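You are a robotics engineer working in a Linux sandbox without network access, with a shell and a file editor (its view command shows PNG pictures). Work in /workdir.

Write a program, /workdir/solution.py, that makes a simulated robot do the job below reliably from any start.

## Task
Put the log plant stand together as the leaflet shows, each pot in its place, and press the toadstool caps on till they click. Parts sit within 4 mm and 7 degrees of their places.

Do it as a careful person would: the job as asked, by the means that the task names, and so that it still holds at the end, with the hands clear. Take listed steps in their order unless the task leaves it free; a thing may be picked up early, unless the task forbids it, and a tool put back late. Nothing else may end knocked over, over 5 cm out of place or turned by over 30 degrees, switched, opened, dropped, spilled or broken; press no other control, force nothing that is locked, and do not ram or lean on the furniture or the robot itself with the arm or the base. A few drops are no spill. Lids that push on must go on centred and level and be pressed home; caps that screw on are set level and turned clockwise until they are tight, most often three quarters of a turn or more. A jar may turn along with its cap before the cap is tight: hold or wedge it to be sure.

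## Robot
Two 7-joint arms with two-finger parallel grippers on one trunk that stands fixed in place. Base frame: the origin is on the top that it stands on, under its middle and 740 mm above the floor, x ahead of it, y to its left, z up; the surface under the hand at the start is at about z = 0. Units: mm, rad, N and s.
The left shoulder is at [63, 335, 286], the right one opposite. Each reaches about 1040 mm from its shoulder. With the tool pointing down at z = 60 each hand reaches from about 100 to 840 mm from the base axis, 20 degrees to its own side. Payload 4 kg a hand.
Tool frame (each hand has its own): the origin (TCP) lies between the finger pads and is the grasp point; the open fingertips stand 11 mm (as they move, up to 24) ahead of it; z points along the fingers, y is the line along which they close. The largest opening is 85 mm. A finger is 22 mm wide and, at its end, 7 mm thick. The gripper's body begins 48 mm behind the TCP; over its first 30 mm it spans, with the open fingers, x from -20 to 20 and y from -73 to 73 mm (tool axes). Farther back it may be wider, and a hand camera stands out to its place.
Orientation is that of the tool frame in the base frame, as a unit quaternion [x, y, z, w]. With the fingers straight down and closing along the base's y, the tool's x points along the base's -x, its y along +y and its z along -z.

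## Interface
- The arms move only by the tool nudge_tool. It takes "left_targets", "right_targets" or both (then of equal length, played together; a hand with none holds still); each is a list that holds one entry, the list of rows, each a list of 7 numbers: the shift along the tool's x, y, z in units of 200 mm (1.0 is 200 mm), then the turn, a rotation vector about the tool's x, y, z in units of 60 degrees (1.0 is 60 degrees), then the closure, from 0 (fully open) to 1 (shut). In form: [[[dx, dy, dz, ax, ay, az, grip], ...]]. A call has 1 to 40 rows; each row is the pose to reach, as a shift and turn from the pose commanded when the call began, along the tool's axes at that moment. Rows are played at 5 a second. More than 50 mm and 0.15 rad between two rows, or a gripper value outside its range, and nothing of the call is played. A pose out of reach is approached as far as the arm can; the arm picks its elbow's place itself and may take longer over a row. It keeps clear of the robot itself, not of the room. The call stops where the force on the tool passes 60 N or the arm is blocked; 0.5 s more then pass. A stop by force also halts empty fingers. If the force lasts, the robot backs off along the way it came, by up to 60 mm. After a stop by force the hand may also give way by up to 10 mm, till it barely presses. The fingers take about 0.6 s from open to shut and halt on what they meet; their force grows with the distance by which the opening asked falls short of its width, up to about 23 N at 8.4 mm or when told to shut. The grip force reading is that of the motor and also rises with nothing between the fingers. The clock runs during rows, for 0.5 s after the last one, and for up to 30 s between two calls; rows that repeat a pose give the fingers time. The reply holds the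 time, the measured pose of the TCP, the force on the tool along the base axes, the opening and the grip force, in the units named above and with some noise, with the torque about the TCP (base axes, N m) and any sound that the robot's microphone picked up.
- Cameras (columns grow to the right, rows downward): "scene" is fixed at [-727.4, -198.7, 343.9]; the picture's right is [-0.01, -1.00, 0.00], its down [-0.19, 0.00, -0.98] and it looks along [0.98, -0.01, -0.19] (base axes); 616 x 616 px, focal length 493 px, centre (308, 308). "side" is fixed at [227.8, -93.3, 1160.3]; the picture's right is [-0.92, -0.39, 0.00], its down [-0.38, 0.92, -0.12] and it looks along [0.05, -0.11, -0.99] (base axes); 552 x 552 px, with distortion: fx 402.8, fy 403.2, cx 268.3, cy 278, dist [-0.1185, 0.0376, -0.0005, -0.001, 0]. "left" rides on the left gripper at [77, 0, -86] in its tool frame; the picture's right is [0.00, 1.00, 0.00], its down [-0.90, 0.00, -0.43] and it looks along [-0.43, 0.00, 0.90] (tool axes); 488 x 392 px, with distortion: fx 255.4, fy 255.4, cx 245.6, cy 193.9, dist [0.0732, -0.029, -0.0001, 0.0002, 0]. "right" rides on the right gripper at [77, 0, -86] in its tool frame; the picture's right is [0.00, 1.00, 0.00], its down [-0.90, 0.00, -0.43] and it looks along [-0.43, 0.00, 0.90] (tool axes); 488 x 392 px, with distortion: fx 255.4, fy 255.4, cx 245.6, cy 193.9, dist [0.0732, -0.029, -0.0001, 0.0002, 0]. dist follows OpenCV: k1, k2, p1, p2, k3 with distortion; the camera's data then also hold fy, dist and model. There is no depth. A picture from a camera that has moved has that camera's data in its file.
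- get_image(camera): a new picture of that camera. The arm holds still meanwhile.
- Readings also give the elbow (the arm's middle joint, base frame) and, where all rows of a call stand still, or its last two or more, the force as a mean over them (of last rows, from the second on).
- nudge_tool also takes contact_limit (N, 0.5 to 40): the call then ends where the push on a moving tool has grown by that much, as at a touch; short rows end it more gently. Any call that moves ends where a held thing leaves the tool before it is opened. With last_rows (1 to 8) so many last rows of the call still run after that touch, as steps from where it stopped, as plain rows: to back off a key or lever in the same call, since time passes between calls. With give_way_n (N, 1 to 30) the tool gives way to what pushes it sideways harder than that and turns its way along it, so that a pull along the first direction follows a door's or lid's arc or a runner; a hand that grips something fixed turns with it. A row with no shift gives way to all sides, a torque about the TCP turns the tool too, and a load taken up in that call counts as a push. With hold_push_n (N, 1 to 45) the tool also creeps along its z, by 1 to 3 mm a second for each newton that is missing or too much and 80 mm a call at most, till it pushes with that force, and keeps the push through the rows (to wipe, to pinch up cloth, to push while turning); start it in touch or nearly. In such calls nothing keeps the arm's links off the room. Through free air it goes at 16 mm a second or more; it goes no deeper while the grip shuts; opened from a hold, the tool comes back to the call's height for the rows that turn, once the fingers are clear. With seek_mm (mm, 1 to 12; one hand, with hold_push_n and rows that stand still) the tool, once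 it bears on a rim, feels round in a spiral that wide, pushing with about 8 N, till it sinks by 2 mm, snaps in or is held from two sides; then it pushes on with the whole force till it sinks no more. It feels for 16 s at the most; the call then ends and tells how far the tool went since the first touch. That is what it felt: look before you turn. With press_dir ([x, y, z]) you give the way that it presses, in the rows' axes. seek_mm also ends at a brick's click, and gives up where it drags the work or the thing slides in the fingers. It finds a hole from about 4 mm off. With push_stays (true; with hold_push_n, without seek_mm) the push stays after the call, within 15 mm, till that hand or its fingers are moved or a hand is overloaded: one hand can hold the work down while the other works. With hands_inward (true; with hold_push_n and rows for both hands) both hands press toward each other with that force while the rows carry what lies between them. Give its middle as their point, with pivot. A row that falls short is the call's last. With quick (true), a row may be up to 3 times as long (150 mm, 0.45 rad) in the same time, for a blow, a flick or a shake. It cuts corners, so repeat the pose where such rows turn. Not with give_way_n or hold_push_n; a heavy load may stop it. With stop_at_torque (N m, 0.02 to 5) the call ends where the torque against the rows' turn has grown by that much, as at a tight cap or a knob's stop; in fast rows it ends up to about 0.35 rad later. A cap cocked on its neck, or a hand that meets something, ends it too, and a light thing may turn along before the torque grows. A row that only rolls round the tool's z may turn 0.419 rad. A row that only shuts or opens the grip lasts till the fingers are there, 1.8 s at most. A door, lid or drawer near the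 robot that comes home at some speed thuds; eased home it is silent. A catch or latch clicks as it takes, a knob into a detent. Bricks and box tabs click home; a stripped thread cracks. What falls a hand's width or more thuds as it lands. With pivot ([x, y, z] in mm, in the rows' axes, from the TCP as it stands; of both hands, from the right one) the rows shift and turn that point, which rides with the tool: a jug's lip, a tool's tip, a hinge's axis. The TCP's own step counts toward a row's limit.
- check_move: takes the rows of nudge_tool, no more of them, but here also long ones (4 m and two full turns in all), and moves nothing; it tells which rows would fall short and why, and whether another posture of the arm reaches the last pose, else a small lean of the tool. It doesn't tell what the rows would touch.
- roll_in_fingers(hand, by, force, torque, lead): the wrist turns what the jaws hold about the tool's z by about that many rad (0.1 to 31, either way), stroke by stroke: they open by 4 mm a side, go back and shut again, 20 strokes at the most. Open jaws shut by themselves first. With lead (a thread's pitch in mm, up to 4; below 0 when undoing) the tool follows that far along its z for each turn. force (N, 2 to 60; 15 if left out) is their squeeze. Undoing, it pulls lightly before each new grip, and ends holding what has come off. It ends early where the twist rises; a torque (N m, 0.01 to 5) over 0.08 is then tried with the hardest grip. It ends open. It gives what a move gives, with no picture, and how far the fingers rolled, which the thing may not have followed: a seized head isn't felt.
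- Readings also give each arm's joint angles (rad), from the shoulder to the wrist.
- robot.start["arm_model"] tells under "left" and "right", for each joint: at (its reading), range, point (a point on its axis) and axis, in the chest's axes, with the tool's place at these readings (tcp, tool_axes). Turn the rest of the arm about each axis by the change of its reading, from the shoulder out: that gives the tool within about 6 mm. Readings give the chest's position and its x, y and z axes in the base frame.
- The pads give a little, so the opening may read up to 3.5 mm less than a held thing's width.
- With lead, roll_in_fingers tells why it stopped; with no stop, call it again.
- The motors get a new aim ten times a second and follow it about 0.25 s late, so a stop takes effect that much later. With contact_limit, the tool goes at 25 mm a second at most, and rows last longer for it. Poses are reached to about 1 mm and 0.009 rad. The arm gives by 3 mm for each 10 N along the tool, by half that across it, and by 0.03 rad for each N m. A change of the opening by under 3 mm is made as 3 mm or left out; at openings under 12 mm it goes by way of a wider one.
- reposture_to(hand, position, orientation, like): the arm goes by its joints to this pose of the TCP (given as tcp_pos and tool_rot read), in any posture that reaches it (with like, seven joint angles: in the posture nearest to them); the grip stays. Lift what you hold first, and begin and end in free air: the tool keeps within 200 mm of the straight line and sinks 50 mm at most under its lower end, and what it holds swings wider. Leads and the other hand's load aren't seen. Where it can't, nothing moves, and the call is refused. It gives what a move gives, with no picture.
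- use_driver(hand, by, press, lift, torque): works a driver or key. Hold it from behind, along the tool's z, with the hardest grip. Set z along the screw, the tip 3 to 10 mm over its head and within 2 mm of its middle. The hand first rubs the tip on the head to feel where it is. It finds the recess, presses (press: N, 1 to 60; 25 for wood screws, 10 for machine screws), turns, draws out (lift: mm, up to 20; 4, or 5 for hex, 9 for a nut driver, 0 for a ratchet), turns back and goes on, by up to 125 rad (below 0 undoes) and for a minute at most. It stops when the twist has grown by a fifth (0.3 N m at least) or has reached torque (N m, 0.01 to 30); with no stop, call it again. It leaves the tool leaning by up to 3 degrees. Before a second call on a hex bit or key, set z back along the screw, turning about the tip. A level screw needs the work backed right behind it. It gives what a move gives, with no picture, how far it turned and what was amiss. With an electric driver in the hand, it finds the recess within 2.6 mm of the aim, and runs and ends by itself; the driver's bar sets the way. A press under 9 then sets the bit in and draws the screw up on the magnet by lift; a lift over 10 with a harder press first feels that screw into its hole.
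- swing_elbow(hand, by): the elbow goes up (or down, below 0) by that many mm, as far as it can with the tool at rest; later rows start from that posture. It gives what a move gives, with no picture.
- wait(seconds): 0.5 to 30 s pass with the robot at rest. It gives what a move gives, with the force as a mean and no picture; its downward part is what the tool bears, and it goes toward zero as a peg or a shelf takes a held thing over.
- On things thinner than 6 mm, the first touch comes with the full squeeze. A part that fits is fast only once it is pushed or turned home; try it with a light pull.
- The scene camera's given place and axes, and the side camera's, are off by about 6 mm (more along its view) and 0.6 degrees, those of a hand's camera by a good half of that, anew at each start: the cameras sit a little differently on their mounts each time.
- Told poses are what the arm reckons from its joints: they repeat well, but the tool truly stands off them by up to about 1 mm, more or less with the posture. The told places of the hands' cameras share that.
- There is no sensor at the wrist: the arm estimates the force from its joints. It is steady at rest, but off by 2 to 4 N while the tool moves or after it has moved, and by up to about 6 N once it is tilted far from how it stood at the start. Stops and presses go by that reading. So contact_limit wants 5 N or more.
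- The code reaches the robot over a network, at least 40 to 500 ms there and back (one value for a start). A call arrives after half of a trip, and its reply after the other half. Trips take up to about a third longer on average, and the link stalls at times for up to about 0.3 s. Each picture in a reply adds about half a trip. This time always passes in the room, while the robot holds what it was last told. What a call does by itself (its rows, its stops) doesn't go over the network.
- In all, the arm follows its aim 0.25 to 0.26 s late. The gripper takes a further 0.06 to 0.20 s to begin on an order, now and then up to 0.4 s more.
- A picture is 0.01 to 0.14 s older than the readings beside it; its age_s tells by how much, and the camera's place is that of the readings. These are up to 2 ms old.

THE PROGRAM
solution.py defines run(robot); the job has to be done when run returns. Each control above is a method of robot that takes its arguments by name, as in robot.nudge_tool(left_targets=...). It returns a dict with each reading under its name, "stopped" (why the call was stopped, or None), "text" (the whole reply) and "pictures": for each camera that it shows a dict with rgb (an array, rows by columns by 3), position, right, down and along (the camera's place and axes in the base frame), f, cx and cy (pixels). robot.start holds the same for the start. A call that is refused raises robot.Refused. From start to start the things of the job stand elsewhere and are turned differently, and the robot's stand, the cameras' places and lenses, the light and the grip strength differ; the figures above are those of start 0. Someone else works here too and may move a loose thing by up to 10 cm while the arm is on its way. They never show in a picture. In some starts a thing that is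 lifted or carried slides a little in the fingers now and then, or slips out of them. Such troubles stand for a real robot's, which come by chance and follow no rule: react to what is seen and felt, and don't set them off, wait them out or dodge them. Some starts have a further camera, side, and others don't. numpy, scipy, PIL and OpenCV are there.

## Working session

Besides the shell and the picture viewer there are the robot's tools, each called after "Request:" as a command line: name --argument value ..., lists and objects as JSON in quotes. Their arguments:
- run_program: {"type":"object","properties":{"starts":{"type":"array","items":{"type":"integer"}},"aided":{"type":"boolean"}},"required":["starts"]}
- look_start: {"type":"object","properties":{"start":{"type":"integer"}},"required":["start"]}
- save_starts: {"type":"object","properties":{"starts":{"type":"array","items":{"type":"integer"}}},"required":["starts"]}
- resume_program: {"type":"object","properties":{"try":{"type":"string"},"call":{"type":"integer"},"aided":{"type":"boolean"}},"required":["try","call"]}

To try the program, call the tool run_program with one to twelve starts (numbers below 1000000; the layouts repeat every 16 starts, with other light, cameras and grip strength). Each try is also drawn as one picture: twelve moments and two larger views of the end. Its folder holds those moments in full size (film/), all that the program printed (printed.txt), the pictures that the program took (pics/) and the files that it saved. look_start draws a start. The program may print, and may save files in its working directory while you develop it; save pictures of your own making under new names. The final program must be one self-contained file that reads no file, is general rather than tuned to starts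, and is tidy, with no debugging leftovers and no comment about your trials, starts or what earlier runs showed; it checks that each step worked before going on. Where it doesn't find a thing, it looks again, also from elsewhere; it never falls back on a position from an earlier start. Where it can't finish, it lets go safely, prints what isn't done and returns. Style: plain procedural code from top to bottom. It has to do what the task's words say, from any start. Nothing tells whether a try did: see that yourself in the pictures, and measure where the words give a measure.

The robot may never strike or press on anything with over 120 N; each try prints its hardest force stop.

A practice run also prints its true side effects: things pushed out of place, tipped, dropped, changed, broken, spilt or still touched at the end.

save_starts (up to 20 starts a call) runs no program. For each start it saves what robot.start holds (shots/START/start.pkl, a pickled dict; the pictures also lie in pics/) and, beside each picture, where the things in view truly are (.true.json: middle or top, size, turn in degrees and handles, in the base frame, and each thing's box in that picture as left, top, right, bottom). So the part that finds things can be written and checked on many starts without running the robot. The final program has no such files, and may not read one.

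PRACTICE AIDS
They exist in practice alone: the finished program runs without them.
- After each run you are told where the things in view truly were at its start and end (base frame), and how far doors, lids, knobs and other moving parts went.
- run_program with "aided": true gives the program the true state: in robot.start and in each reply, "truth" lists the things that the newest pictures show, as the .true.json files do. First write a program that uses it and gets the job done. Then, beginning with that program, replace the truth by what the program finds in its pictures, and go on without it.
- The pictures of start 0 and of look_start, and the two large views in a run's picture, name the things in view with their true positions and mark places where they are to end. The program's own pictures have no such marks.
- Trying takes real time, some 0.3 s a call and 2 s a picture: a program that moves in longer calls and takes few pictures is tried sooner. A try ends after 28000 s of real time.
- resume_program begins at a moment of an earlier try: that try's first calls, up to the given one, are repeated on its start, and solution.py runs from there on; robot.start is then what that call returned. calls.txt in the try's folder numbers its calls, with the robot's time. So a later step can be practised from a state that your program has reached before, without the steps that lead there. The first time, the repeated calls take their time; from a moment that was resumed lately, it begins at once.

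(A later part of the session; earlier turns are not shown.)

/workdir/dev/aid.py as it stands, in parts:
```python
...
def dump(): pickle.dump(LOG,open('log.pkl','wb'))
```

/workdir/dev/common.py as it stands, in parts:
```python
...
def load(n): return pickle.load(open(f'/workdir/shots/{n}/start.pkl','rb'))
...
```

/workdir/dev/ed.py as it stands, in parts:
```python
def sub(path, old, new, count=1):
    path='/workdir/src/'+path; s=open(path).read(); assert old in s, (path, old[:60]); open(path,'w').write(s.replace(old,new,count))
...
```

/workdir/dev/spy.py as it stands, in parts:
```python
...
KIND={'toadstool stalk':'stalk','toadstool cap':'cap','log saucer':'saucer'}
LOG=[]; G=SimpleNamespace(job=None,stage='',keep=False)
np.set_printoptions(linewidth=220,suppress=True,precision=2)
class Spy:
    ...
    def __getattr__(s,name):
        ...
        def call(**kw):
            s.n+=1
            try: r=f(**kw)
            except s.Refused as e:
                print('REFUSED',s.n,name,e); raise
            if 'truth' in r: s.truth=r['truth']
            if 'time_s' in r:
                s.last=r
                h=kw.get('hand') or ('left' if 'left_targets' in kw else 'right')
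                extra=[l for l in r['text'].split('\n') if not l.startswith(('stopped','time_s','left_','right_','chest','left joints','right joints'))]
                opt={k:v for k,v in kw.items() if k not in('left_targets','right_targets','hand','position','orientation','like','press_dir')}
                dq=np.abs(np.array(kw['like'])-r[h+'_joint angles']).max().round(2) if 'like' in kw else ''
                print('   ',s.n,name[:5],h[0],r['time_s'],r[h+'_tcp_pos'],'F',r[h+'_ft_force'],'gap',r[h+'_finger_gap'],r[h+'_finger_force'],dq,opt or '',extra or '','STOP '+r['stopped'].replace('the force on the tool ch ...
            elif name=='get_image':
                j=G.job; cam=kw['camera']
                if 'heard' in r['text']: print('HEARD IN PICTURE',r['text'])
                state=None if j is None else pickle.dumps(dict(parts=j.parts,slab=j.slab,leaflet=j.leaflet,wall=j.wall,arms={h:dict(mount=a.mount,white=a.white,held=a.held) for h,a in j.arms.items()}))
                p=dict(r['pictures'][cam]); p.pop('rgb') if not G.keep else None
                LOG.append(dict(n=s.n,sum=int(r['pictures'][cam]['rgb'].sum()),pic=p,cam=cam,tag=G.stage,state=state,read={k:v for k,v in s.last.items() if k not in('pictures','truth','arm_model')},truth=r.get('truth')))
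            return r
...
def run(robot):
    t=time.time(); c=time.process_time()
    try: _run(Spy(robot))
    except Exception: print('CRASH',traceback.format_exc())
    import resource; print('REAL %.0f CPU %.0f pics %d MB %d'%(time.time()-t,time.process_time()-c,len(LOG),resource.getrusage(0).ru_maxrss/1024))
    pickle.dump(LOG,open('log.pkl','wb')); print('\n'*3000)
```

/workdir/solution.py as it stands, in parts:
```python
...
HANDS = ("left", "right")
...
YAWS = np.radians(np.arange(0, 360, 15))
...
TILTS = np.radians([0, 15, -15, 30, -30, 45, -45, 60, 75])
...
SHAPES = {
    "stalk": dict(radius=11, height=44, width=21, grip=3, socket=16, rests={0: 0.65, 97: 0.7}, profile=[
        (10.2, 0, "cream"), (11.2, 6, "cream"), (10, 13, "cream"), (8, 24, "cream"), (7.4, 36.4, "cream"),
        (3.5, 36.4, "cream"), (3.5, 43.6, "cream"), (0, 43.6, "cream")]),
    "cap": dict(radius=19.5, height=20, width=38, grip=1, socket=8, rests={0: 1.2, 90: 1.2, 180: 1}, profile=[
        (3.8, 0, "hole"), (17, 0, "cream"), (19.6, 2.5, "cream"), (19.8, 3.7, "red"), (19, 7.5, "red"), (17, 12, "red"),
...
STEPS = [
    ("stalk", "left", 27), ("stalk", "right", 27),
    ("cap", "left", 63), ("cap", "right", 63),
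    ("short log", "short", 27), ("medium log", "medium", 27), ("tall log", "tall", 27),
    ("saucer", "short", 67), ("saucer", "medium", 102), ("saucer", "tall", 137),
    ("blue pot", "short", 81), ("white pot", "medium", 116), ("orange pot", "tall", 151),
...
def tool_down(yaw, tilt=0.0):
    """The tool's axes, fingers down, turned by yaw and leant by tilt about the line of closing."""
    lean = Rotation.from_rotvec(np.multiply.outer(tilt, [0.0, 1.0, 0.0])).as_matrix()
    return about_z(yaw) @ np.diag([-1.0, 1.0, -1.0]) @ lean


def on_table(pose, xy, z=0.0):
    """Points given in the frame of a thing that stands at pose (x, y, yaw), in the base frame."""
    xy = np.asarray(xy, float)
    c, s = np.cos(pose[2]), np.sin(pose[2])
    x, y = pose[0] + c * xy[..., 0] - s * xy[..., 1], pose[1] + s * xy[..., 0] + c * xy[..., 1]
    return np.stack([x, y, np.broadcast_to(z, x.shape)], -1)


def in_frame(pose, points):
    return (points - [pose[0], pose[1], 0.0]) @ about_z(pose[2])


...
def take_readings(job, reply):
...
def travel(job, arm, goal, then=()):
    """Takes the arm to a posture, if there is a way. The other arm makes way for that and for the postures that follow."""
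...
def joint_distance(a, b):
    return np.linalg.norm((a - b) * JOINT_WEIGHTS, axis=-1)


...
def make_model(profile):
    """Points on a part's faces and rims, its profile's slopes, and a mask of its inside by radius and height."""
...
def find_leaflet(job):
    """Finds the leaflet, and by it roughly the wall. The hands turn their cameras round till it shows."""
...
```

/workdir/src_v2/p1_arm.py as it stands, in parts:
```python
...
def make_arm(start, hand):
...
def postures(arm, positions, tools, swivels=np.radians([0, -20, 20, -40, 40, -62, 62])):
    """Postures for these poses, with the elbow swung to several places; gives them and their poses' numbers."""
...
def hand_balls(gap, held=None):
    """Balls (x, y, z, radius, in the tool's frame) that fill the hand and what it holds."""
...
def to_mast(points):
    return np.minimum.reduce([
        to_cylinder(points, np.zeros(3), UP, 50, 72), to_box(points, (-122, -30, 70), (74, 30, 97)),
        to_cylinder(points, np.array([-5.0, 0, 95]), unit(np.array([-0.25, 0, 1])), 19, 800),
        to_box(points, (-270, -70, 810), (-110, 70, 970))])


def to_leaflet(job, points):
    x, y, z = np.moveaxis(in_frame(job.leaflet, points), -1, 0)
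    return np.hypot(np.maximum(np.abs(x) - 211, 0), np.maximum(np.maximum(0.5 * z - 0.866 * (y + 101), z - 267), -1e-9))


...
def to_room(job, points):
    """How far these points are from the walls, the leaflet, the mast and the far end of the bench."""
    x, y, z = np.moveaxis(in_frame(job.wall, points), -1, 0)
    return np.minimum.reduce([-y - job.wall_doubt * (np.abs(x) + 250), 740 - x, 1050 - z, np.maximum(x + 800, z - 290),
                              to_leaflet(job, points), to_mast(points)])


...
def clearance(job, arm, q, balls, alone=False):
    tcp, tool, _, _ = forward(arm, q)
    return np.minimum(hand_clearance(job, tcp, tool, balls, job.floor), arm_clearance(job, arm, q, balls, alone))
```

View /workdir/view/v.png

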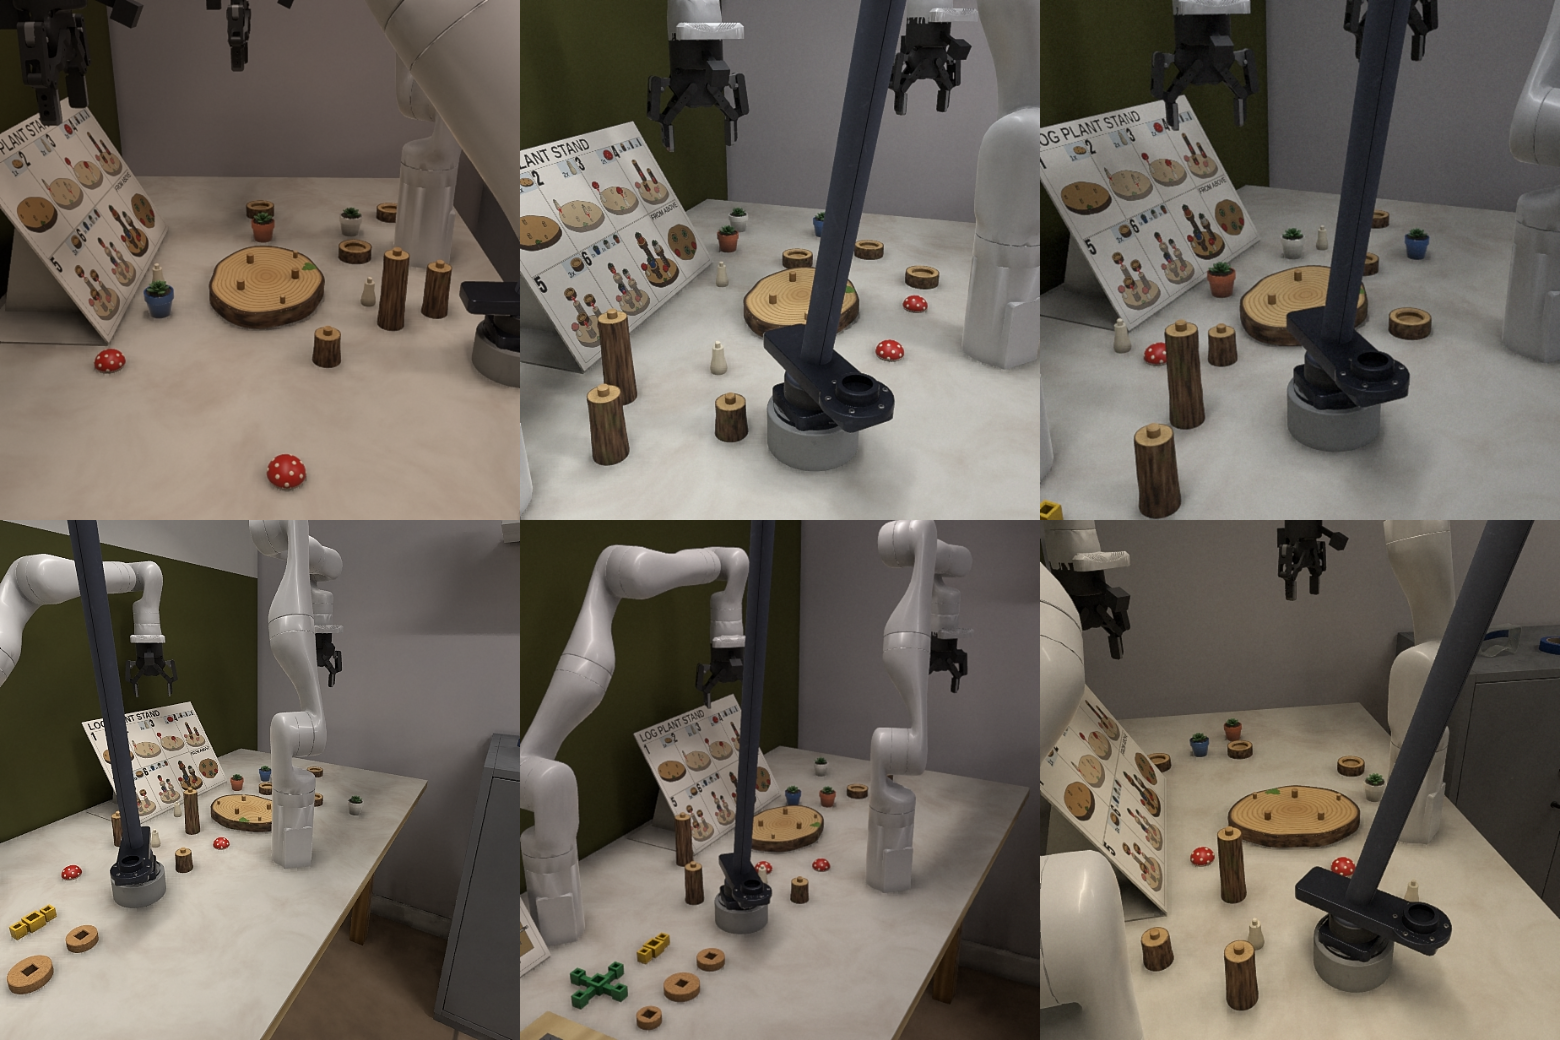

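```bash
cd /workdir; grep -n -B3 -A62 ">> fetch medium log mid \[127" runs/013_start25/printed.txt | cut -c1-220; grep -n -B12 -A6 "passed its limit" runs/013_start25/printed.txt | cut -c1-220 | head -40; grep -n -B3 -A3 REFUSED runs/013_start25/printed.txt | cut -c1-200 | tail -30
```

```text
404-      medium log mid [127. 152.  17.] tilt 91 e1.24 c0.59 s3.0 err [ 0.   0.4 -0.3] tilt 91 
405-      stalk mid [ 109. -214.   21.] tilt 18 e0.36 c0.83 s3.0 err [ -82.4 -185.2   -1.5] tilt 0 
406-      white pot mid [ 360. -561.   21.] tilt 80 e0.67 c0.18 s3.0 err [ 0.  -0.4 -0.1] tilt 78
407:>> fetch medium log mid [127. 152.  17.] tilt 91 e1.24 c0.59 s3.0 err [ 0.   0.4 -0.3] tilt 91 pic 73
408-  plan_grips 357 cpu 0.3
409-    303 nudge r 659.0 [503.4, -98.0, 225.0] F [-0.8, -1.7, -2.0] gap 49.6 0.0    
410-    304 repos r 661.3 [433.5, -18.8, 251.9] F [-0.7, -2.5, 0.3] gap 49.6 0.0 0.04   
411-    305 repos r 663.5 [358.0, 45.0, 263.7] F [0.6, -1.1, -0.9] gap 49.6 0.0 0.03   
412-    306 repos r 666.4 [279.6, 98.2, 286.5] F [-0.5, -1.0, -2.4] gap 49.6 0.1 0.05   
413-    307 repos r 668.7 [213.2, 145.5, 199.9] F [0.8, -1.1, -0.5] gap 49.6 0.1 0.01   
414-    308 repos r 670.8 [128.0, 163.6, 122.9] F [0.9, -1.8, -0.6] gap 49.6 0.1 0.02   
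415-  way 357 ('right', 'tilt', 15, 'cost', 21.0, 'lift', 90) cpu 0.2
416-  take tilt 15.0
417-    best moved [-1.2 -0.2 -2.1] medium log mid [126. 152.  15.] tilt 94 e1.16 c0.64 s1.0 err [-1.2  0.3 -2.4] tilt 91
418-    310 nudge r 673.5 [126.6, 162.9, 69.4] F [-0.2, -2.3, -1.2] gap 49.6 0.2    
419-    best moved [-0.2 -0.6  0.4] medium log mid [126. 152.  15.] tilt 93 e1.09 c0.66 s1.0 err [-1.4 -0.3 -2. ] tilt 91
420-    312 nudge r 676.6 [126.4, 162.9, 31.0] F [-2.4, -1.9, -0.4] gap 49.6 0.1  {'contact_limit': 10}  
421-    best moved [-0.2 -0.3  0.3] medium log mid [125. 151.  15.] tilt 92 e0.91 c0.67 s1.0 err [-1.5 -0.6 -1.7] tilt 91
422-    314 nudge r 678.9 [126.3, 163.2, 31.6] F [-2.5, -2.7, 0.4] gap 34.0 28.0    
423-    fit 5 moved [-0.8  0.4  0.2] medium log mid [121. 155.  15.] tilt 92 e0.82 c0.67 s1.0 err [-1.7 -0.2 -1.5] tilt 91
424-    316 nudge r 680.8 [126.7, 163.1, 124.1] F [0.0, -1.3, -1.3] gap 34.0 28.0    
425->> set_down pic 77
426-    fit 1 moved [0. 0. 1.] medium log mid [122. 155. 109.] tilt 92 e0.87 c0.58 s1.0 err [-2.5 -0.1 -1. ] tilt 91
427-    fit 3 moved [0.1 0.2 1.5] medium log mid [122. 155. 109.] tilt 91 e0.88 c0.58 s1.0 err [-2.4  0.1 -0.5] tilt 91
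428-    318 repos r 686.4 [91.8, 101.4, 271.5] F [-1.4, -0.4, -1.4] gap 34.0 27.3 0.1   
429-    319 repos r 688.9 [73.5, 10.9, 305.9] F [0.7, -1.9, -1.0] gap 34.0 28.3 0.07   
430-    320 repos r 691.5 [30.0, -74.9, 264.6] F [0.6, -0.7, -0.5] gap 34.0 27.4 0.08   
431-    321 repos r 694.0 [-50.2, -93.3, 363.2] F [1.8, -2.6, -0.5] gap 34.0 28.2 0.07   
432-    322 repos r 696.5 [-173.5, -209.6, 401.4] F [0.3, -2.0, -1.9] gap 34.0 28.0 0.05   
433-    323 repos r 698.6 [-185.8, -39.6, 299.9] F [0.7, -1.7, -1.2] gap 34.0 27.3 0.09   
434-    324 repos r 700.9 [-100.9, 112.3, 210.4] F [-0.6, -1.4, -3.0] gap 34.0 27.9 0.03   
435-    325 repos r 703.5 [193.5, 138.7, 152.0] F [-1.2, 0.7, -3.7] gap 34.0 28.1 0.01   
436-  way 2367 ('right', 'tilt', 75, 'cost', 0.7, 'lift', 90) cpu 1.8
437-    326 nudge r 704.6 [193.4, 139.1, 86.3] F [-2.3, -0.9, -4.1] gap 34.0 28.1    
438-    327 nudge r 707.4 [193.1, 138.9, 60.0] F [-1.3, -0.4, 0.0] gap 34.0 27.7  {'contact_limit': 7}  
439-    328 nudge r 708.5 [193.2, 138.7, 58.6] F [-2.7, -1.9, -1.8] gap 48.8 0.0    
440-    329 nudge r 710.6 [192.9, 139.1, 151.4] F [-1.0, -1.9, -2.6] gap 48.8 0.2    
441-    best moved [7.3 1.1 0. ] medium log mid [209. 141.  42.] tilt 0 e0.41 c0.33 s1.0 err [-17.3   1.1  25. ] tilt 91
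442-  SET medium log mid [209. 141.  42.] tilt 0 err [-17.3   1.1  25. ] tilt 91
443->> fetch stalk mid [ 109. -214.   21.] tilt 18 e0.36 c0.83 s3.0 err [ -82.4 -185.2   -1.5] tilt 0 pic 79
444-  plan_grips 775 cpu 0.6
445-    331 nudge l 713.1 [-231.3, 574.5, 380.1] F [-1.1, 0.8, 0.9] gap 35.6 0.1    
446-    332 repos r 717.6 [43.7, 142.1, 132.8] F [-0.5, -1.9, -2.4] gap 48.8 0.0 0.0   
447-    333 repos r 719.5 [-128.0, 102.7, 169.1] F [0.4, -2.1, -0.4] gap 48.8 0.0 0.01   
448-    334 repos r 722.9 [-267.1, -150.7, 292.2] F [-0.1, -2.6, -0.7] gap 48.8 0.0 0.04   
449-    335 repos r 725.1 [-73.4, -110.8, 363.3] F [-1.1, -0.6, 0.7] gap 48.8 0.1 0.13   
450-    336 repos r 727.1 [110.5, -50.9, 352.3] F [1.0, -0.7, -0.7] gap 48.8 0.1 0.02   
451-    337 repos r 729.8 [305.5, -134.5, 349.4] F [0.0, -1.8, -0.4] gap 48.8 0.1 0.09   
452-    338 repos r 732.0 [407.0, -340.1, 357.2] F [0.2, -0.2, -1.3] gap 48.8 0.1 0.03   
453-    339 repos r 734.4 [350.5, -574.3, 379.7] F [0.1, -1.2, 0.2] gap 48.8 0.1 0.03   
454-    340 repos l 736.7 [-284.0, 389.3, 408.0] F [-0.1, 1.0, 0.6] gap 35.6 0.1 0.03   
455-    341 repos l 738.9 [-239.6, 221.1, 438.7] F [0.5, 1.8, 0.3] gap 35.6 0.1 0.03   
456-    342 repos l 741.2 [-129.1, 114.3, 470.7] F [0.7, 1.4, 1.0] gap 35.6 0.0 0.02   
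457-    343 repos l 743.3 [-17.1, 89.2, 554.3] F [4.3, -0.1, 1.0] gap 35.6 0.2 0.04   
458-REFUSED 344 reposture_to it found no way there; nothing moved
459-Setback the left arm can't go there: it found no way there; nothing moved
460->> recover pic 79
461-    345 wait r 746.3 [350.7, -573.9, 379.6] F [-0.2, -1.6, 0.0] gap 48.8 0.1  {'seconds': 2}  
462->> take_stock pic 79
463->> look_round pic 79
464-    346 repos l 749.0 [121.1, 171.6, 365.5] F [2.0, -0.6, 2.7] gap 35.6 0.0 0.09   
465-    347 repos l 751.1 [203.9, -6.2, 374.6] F [1.2, 1.0, 1.0] gap 35.6 0.0 0.03   
466-    348 repos l 753.3 [306.2, -169.9, 280.9] F [1.1, 1.7, 0.4] gap 35.6 0.1 0.05   
467-    350 repos l 756.2 [246.3, -51.9, 424.6] F [3.0, -0.3, 0.7] gap 35.6 0.0 0.02   
468-    351 repos l 758.1 [184.9, 97.3, 538.4] F [4.7, -1.0, 1.9] gap 35.6 0.1 0.06   
469-    352 repos l 760.2 [-77.2, 89.0, 436.3] F [3.1, 1.0, 1.9] gap 35.6 0.1 0.04   
523-      cap mid [ 108. -219.   10.] tilt 180 e0.83 c0.58 s2.9 err [-0.6 -1.1  0. ] tilt 180 
524-      stalk mid [256. -63.   9.] tilt 95 e0.39 c0.69 s3.0 err [ 0.   0.3 -0.7] tilt 96 
525-      stalk mid [256. -62.   9.] tilt 95 e0.37 c0.69 s3.0 err [ 0.4  0.8 -0.8] tilt 96 
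526-      white pot mid [ 361. -562.   22.] tilt 77 e0.71 c0.29 s3.0 err [ 1.2 -0.9  0.6] tilt 78 
527-      stalk mid [ 106. -221.    9.] tilt 98 e0.26 c0.62 s2.9 err [ -85.4 -191.9  -12.7] tilt 0 
528-      stalk mid [ 111. -215.    9.] tilt 96 e0.26 c0.60 s2.9 err [ -79.8 -186.1  -12.7] tilt 0 
529-      stalk mid [ 103. -223.   10.] tilt 99 e0.18 c0.55 s3.0 err [ -88.  -194.4  -11.9] tilt 0
530-  FOUND cpu 17.4 missing ['stalk', 'cap', 'medium log', 'white pot'] visited [] hunches [[226.0, 141.0, 16.0], [108.0, -219.0, 10.0], [361.0, -562.0, 22.0]]
531->> look_round pic 89
532-    393 repos l 863.2 [-510.2, 429.0, 518.3] F [0.0, -2.9, -1.4] gap 35.6 0.1 0.01   
533-    394 repos l 866.1 [-304.5, 666.1, 852.5] F [1.0, -3.0, 1.7] gap 35.6 0.0 0.03   
534-    395 repos l 872.9 [80.6, 421.5, 989.9] F [5.8, -2.1, 3.1] gap 35.6 0.0 1.64   
535:    396 repos l 875.5 [173.7, 421.1, 942.8] F [5.0, -3.9, 2.4] gap 35.6 0.3 1.29  ['stops so far: 1, the hardest at 71 N'] STOP stopped (left hand): the force on the tool passed its limit at 71 N (the readings are fr
536:Setback stopped (left hand): the force on the tool passed its limit at 71 N (the readings are from after the stop); the commanded pose is now the measured one
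537->> recover pic 89
538-    397 wait r 878.2 [582.3, -390.3, 293.9] F [-1.8, -2.5, -1.3] gap 48.8 0.1  {'seconds': 2} ['stops so far: 1, the hardest at 71 N'] 
539->> take_stock pic 89
540->> look_round pic 89
541-    398 repos r 880.2 [490.2, -240.9, 277.4] F [-0.5, 0.4, -0.5] gap 48.8 0.0 0.03  ['stops so far: 1, the hardest at 71 N'] 
542-    399 repos r 882.0 [379.1, -158.6, 280.6] F [0.1, -1.3, -0.5] gap 48.8 0.1 0.03  ['stops so far: 1, the hardest at 71 N'] 
455-    341 repos l 738.9 [-239.6, 221.1, 438.7] F [0.5, 1.8, 0.3] gap 35.6 0.1 0.03   
456-    342 repos l 741.2 [-129.1, 114.3, 470.7] F [0.7, 1.4, 1.0] gap 35.6 0.0 0.02   
457-    343 repos l 743.3 [-17.1, 89.2, 554.3] F [4.3, -0.1, 1.0] gap 35.6 0.2 0.04   
458:REFUSED 344 reposture_to it found no way there; nothing moved
459-Setback the left arm can't go there: it found no way there; nothing moved
460->> recover pic 79
461-    345 wait r 746.3 [350.7, -573.9, 379.6] F [-0.2, -1.6, 0.0] gap 48.8 0.1  {'seconds': 2}  
--
714-    496 repos l 1146.0 [506.7, -93.3, 482.8] F [2.3, 0.8, 0.3] gap 40.8 0.1 0.02  ['stops so far: 1, the hardest at 71 N'] 
715-    497 repos l 1148.7 [418.5, -104.0, 864.4] F [6.9, 0.0, 1.6] gap 40.8 0.1 0.02  ['stops so far: 1, the hardest at 71 N'] 
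716-    498 repos l 1150.9 [466.1, 21.8, 806.1] F [6.6, -1.5, 2.7] gap 40.8 0.0 0.0  ['stops so far: 1, the hardest at 71 N'] 
717:REFUSED 499 reposture_to it found no way there; nothing moved
718-Setback the left arm can't go there: it found no way there; nothing moved
719->> recover pic 114
720-    500 wait r 1153.8 [384.7, -568.2, 186.7] F [0.0, -1.3, 0.8] gap 48.8 0.1  {'seconds': 2} ['stops so far: 1, the hardest at 71 N'] 
--
731-    510 repos r 1172.2 [373.2, -253.9, 286.7] F [-0.4, -1.5, 0.0] gap 48.8 0.1 0.02  ['stops so far: 1, the hardest at 71 N'] 
732-    511 repos r 1174.2 [367.9, -356.5, 293.9] F [0.5, -0.6, 0.2] gap 48.8 0.1 0.22  ['stops so far: 1, the hardest at 71 N'] 
733-    513 repos l 1177.0 [424.7, 77.7, 887.9] F [4.8, -2.1, 2.0] gap 40.8 0.1 0.02  ['stops so far: 1, the hardest at 71 N'] 
734:REFUSED 514 reposture_to it found no way there; nothing moved
735-Setback the left arm can't go there: it found no way there; nothing moved
736->> recover pic 118
737-    515 wait r 1180.0 [367.9, -355.9, 294.0] F [0.5, -0.5, 0.1] gap 48.8 0.2  {'seconds': 2} ['stops so far: 1, the hardest at 71 N'] 
```

```bash
cd /workdir; grep -n -B8 -A8 REFUSED runs/013_start29/printed.txt | cut -c1-200 | head -60; grep -c REFUSED runs/01[0-3]*/printed.txt | grep -v ":0"
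```

```text
138-    120 nudge r 228.0 [638.3, -266.3, 58.1] F [0.9, 0.9, -0.1] gap 71.3 0.0    
139-    best moved [0.1 0.6 0. ] saucer mid [ 648. -262.   11.] tilt 0 e0.98 c0.90 s1.0 err [-0.1 -0.3 -0. ] tilt 0
140-    122 nudge r 230.5 [638.0, -264.7, 25.0] F [0.6, 1.9, -0.6] gap 71.3 0.0  {'contact_limit': 10}  
141-    best moved [-0.3  0.2  0. ] saucer mid [ 648. -262.   11.] tilt 0 e0.95 c0.89 s1.0 err [-0.4 -0.1 -0. ] tilt 0
142-    124 nudge r 232.6 [638.2, -264.9, 24.9] F [0.6, 1.7, -0.4] gap 57.8 31.5    
143-    fit 2 moved [ 0.1 -0.1  0. ] saucer mid [ 648. -262.   11.] tilt 0 e0.93 c0.87 s1.0 err [-0.2 -0.4 -0. ] tilt 0
144-    126 nudge r 234.2 [638.0, -264.7, 115.2] F [2.2, 0.2, -0.4] gap 57.8 31.7    
145-    127 repos r 237.7 [602.1, -327.3, 134.0] F [1.9, -0.1, -1.0] gap 57.8 31.1 0.04   
146:REFUSED 128 reposture_to it found no way there; nothing moved
147-Setback the right arm can't go there: it found no way there; nothing moved
148->> recover pic 35
149-    129 wait r 240.6 [601.9, -327.0, 133.7] F [1.8, 0.0, -1.0] gap 57.8 31.0  {'seconds': 2}  
150-  plan_grips 2040 cpu 0.7
151-    130 nudge r 242.2 [601.9, -327.0, 133.7] F [1.8, 0.0, -0.9] gap 57.8 31.6    
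152-    131 repos l 244.6 [-207.2, 191.4, 391.5] F [0.4, -0.5, -0.8] gap 85.1 0.1 0.05   
153-    132 repos l 246.7 [-297.6, 199.8, 379.9] F [0.1, -0.6, -1.5] gap 85.1 0.1 0.03   
154:REFUSED 133 reposture_to it found no way there; nothing moved
155-Setback the right arm can't go there: it found no way there; nothing moved
156->> recover pic 35
157-    134 wait r 249.6 [601.9, -326.9, 133.7] F [1.9, -0.1, -0.9] gap 57.8 30.9  {'seconds': 2}  
158-    135 repos r 252.2 [636.9, -329.5, 145.4] F [1.6, 0.3, -0.9] gap 57.8 31.3 0.02   
159-    136 repos r 254.7 [603.3, -293.2, 146.3] F [0.7, 0.5, -3.1] gap 57.8 31.4 0.01   
160-    137 repos r 257.2 [509.1, -220.9, 135.6] F [1.4, -0.7, -2.8] gap 57.8 31.2 0.01   
161-  way 333 ('right', 'tilt', 45, 'cost', 1.5, 'lift', 90) cpu 0.0
162-    best moved [0. 0. 0.] white pot mid [ 512. -233.   25.] tilt 0 e0.00 c0.00 s0.0 err [ 0.1 -0.5 -0. ] tilt 0
runs/012_start15/printed.txt:1
runs/013_start25/printed.txt:3
runs/013_start29/printed.txt:2
```

```bash
cd /workdir; sed -n '340,346p;393,397p' runs/013_start25/calls.txt | cut -c1-400; echo; sed -n '126,136p' runs/013_start29/calls.txt | cut -c1-400; grep -B4 -A3 REFUSED runs/012_start15/printed.txt | cut -c1-200; python - <<'E'
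import pickle
s=pickle.load(open('shots/0/start.pkl','rb'))
print(s['arm_model']['left']['range'])
E
cat runs/01[123]*/printed.txt | grep " repos " | awk '{for(i=1;i<=NF;i++) if($i=="gap") print $(i+3)}' | sort -n | uniq -c | tail -42 | tr '\n' ' '
```

```text
340 736.7 s reposture_to
341 738.9 s reposture_to
342 741.2 s reposture_to
343 743.3 s reposture_to
344 746.3 s wait
345 749.0 s reposture_to
346 751.1 s reposture_to
393 866.1 s reposture_to
394 872.9 s reposture_to
395 875.5 s reposture_to
396 878.2 s wait
397 880.2 s reposture_to

126 234.2 s nudge_tool
127 237.7 s reposture_to
128 240.6 s wait
129 242.2 s nudge_tool
130 244.6 s reposture_to
131 246.7 s reposture_to
132 249.6 s wait
133 252.2 s reposture_to
134 254.7 s reposture_to
135 257.2 s reposture_to
136 257.4 s get_image
    38 repos l 80.1 [-205.3, 442.1, 359.8] F [-0.1, -0.6, -0.9] gap 85.2 0.2 0.03   
    39 repos l 82.5 [-111.7, 410.7, 367.0] F [-0.8, 0.4, -1.0] gap 85.2 0.1 0.05   
    40 repos l 84.9 [-21.5, 365.7, 379.7] F [-0.8, 0.0, -2.2] gap 85.2 0.1 0.08   
    41 repos l 87.4 [120.2, 326.5, 511.3] F [-1.0, -0.1, -1.6] gap 85.2 0.1 0.01   
REFUSED 42 reposture_to it found no way there; nothing moved
Setback the left arm can't go there: it found no way there; nothing moved
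>> recover pic 10
    43 wait r 90.1 [351.2, -574.1, 379.7] F [-0.2, -1.4, 1.8] gap 85.2 0.1  {'seconds': 2}  
[[-3.05433, 3.05433], [-2.19911, 2.19911], [-3.05433, 3.05433], [0.03491, 2.53073], [-3.05433, 3.05433], [-2.04204, 2.04204], [-3.05433, 3.05433]]
      7 0.16       6 0.17       5 0.18       2 0.19       2 0.2       5 0.21       5 0.22       2 0.23       9 0.24       5 0.25       3 0.26       1 0.27       1 0.31       3 0.32       1 0.38       1 0.39       2 0.4       1 0.42       1 0.43       3 0.44       1 0.45       1 0.51       2 0.52       2 0.54       1 0.57       1 0.61       1 0.67       1 0.7       1 0.73       1 0.75       2 0.83       1 0.91       1 0.93       1 0.95       1 1.02       2 1.05       1 1.23       1 1.29       1 1.64       1 2.76       1 3.08       1 3.3 
```

```bash
cd /workdir/dev; cat ed.py; python - <<'E'
from ed import *
sub('p1_arm.py','''    """How far these points are from the walls, the leaflet, the mast and the far end of the bench."""
    x, y, z = np.moveaxis(in_frame(job.wall, points), -1, 0)
    return np.minimum.reduce([-y - job.wall_doubt * (np.abs(x) + 250), 740 - x, 1050 - z, np.maximum(x + 800, z - 290),
                              to_leaflet(job, points), to_mast(points)])''','''    """How far these points are from the walls, the cupboard, the far end of the bench, the leaflet and the mast."""
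    x, y, z = np.moveaxis(in_frame(job.wall, points), -1, 0)
    return np.minimum.reduce([-y - job.wall_doubt * (np.abs(x) + 250), 740 - x, y + 1250, 1050 - z, np.maximum(230 - x, y + 890),
                              np.maximum(x + 800, z - 290), to_leaflet(job, points), to_mast(points)])''')
s=open('spy.py').read()
s=s.replace("LOG=[]; G=","LOG=[]; REP=[]; G=")
s=s.replace("""                print('REFUSED',s.n,name,e); raise
""","""                if 'like' in kw: REP.append(dict(kw,n=s.n,q0=s.last[kw['hand']+'_joint angles'],q1=None,other=s.last[HANDS[kw['hand']=='left']+'_joint angles'],gap=s.last[kw['hand']+'_finger_gap'],why=str(e)))
                print('REFUSED',s.n,name,e,np.round(kw.get('like',[]),2)); raise
            if 'like' in kw: REP.append(dict(kw,n=s.n,q0=s.last[kw['hand']+'_joint angles'],q1=r[kw['hand']+'_joint angles'],other=s.last[HANDS[kw['hand']=='left']+'_joint angles'],gap=s.last[kw['hand']+'_finger_gap'],why=r['stopped'],dt=r['time_s']-s.last['time_s']))
""")
s=s.replace("pickle.dump(LOG,open('log.pkl','wb'));","pickle.dump(LOG,open('log.pkl','wb')); pickle.dump(REP,open('rep.pkl','wb'));")
open('spy.py','w').write(s)
E
cat > e10.py <<'E'


def run(robot):
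    t=time.time(); robot=Spy(robot)
    job = SimpleNamespace(
        robot=robot, arms={hand: make_arm(robot.start, hand) for hand in HANDS}, random=np.random.default_rng(int(robot.start['pictures']['left']['rgb'].sum())),
        models={kind: make_model(shape["profile"]) for kind, shape in SHAPES.items()},
        leaflet=None, wall=None, wall_doubt=0.03, floor=170, slab=None, parts=[],
        ready=False, stale=False, checked=False, unease=0, clicks=0, tries=[0] * len(STEPS))
    G.job=job; take_readings(job, robot.start); R=job.random
    for arm in job.arms.values(): arm.aim, arm.aim_rot = arm.position, arm.rot
    try:
        find_leaflet(job)
        while robot.last['time_s']<750:
            arm=job.arms[HANDS[R.integers(2)]]
            pos=on_table(job.wall,(R.uniform(-550,500),R.uniform(-750,-150)),R.uniform(230,400))
            tilt=R.choice(TILTS) if R.random()<0.6 else 0.
            q,_=postures(arm,np.tile(pos,(24,1)),tool_down(YAWS,tilt))
            if not len(q): continue
            q=q[clearance(job,arm,q,hand_balls(arm.gap),alone=True)>35]
            if not len(q): continue
            q=q[np.argsort(joint_distance(q,arm.q))]; q=q[int(len(q)*R.random()**3)]
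            try: print('>> travel',arm.hand,pos.round(),np.degrees(tilt).round(),travel(job,arm,q))
            except Setback as e: print('Setback',e)
    except Exception: print('CRASH',traceback.format_exc())
    print('REAL %.0f'%(time.time()-t)); pickle.dump(REP,open('rep.pkl','wb')); print('\n'*3000)
E
cd /workdir; cat src/p*.py dev/spy.py dev/e10.py > solution.py
```

```text
def sub(path, old, new, count=1):
    path='/workdir/src/'+path; s=open(path).read(); assert old in s, (path, old[:60]); open(path,'w').write(s.replace(old,new,count))
def cut(path, start, end, new):
    path='/workdir/src/'+path; s=open(path).read(); a=s.index(start); b=s.index(end,a) if end else len(s); open(path,'w').write(s[:a]+new+s[b:])
```

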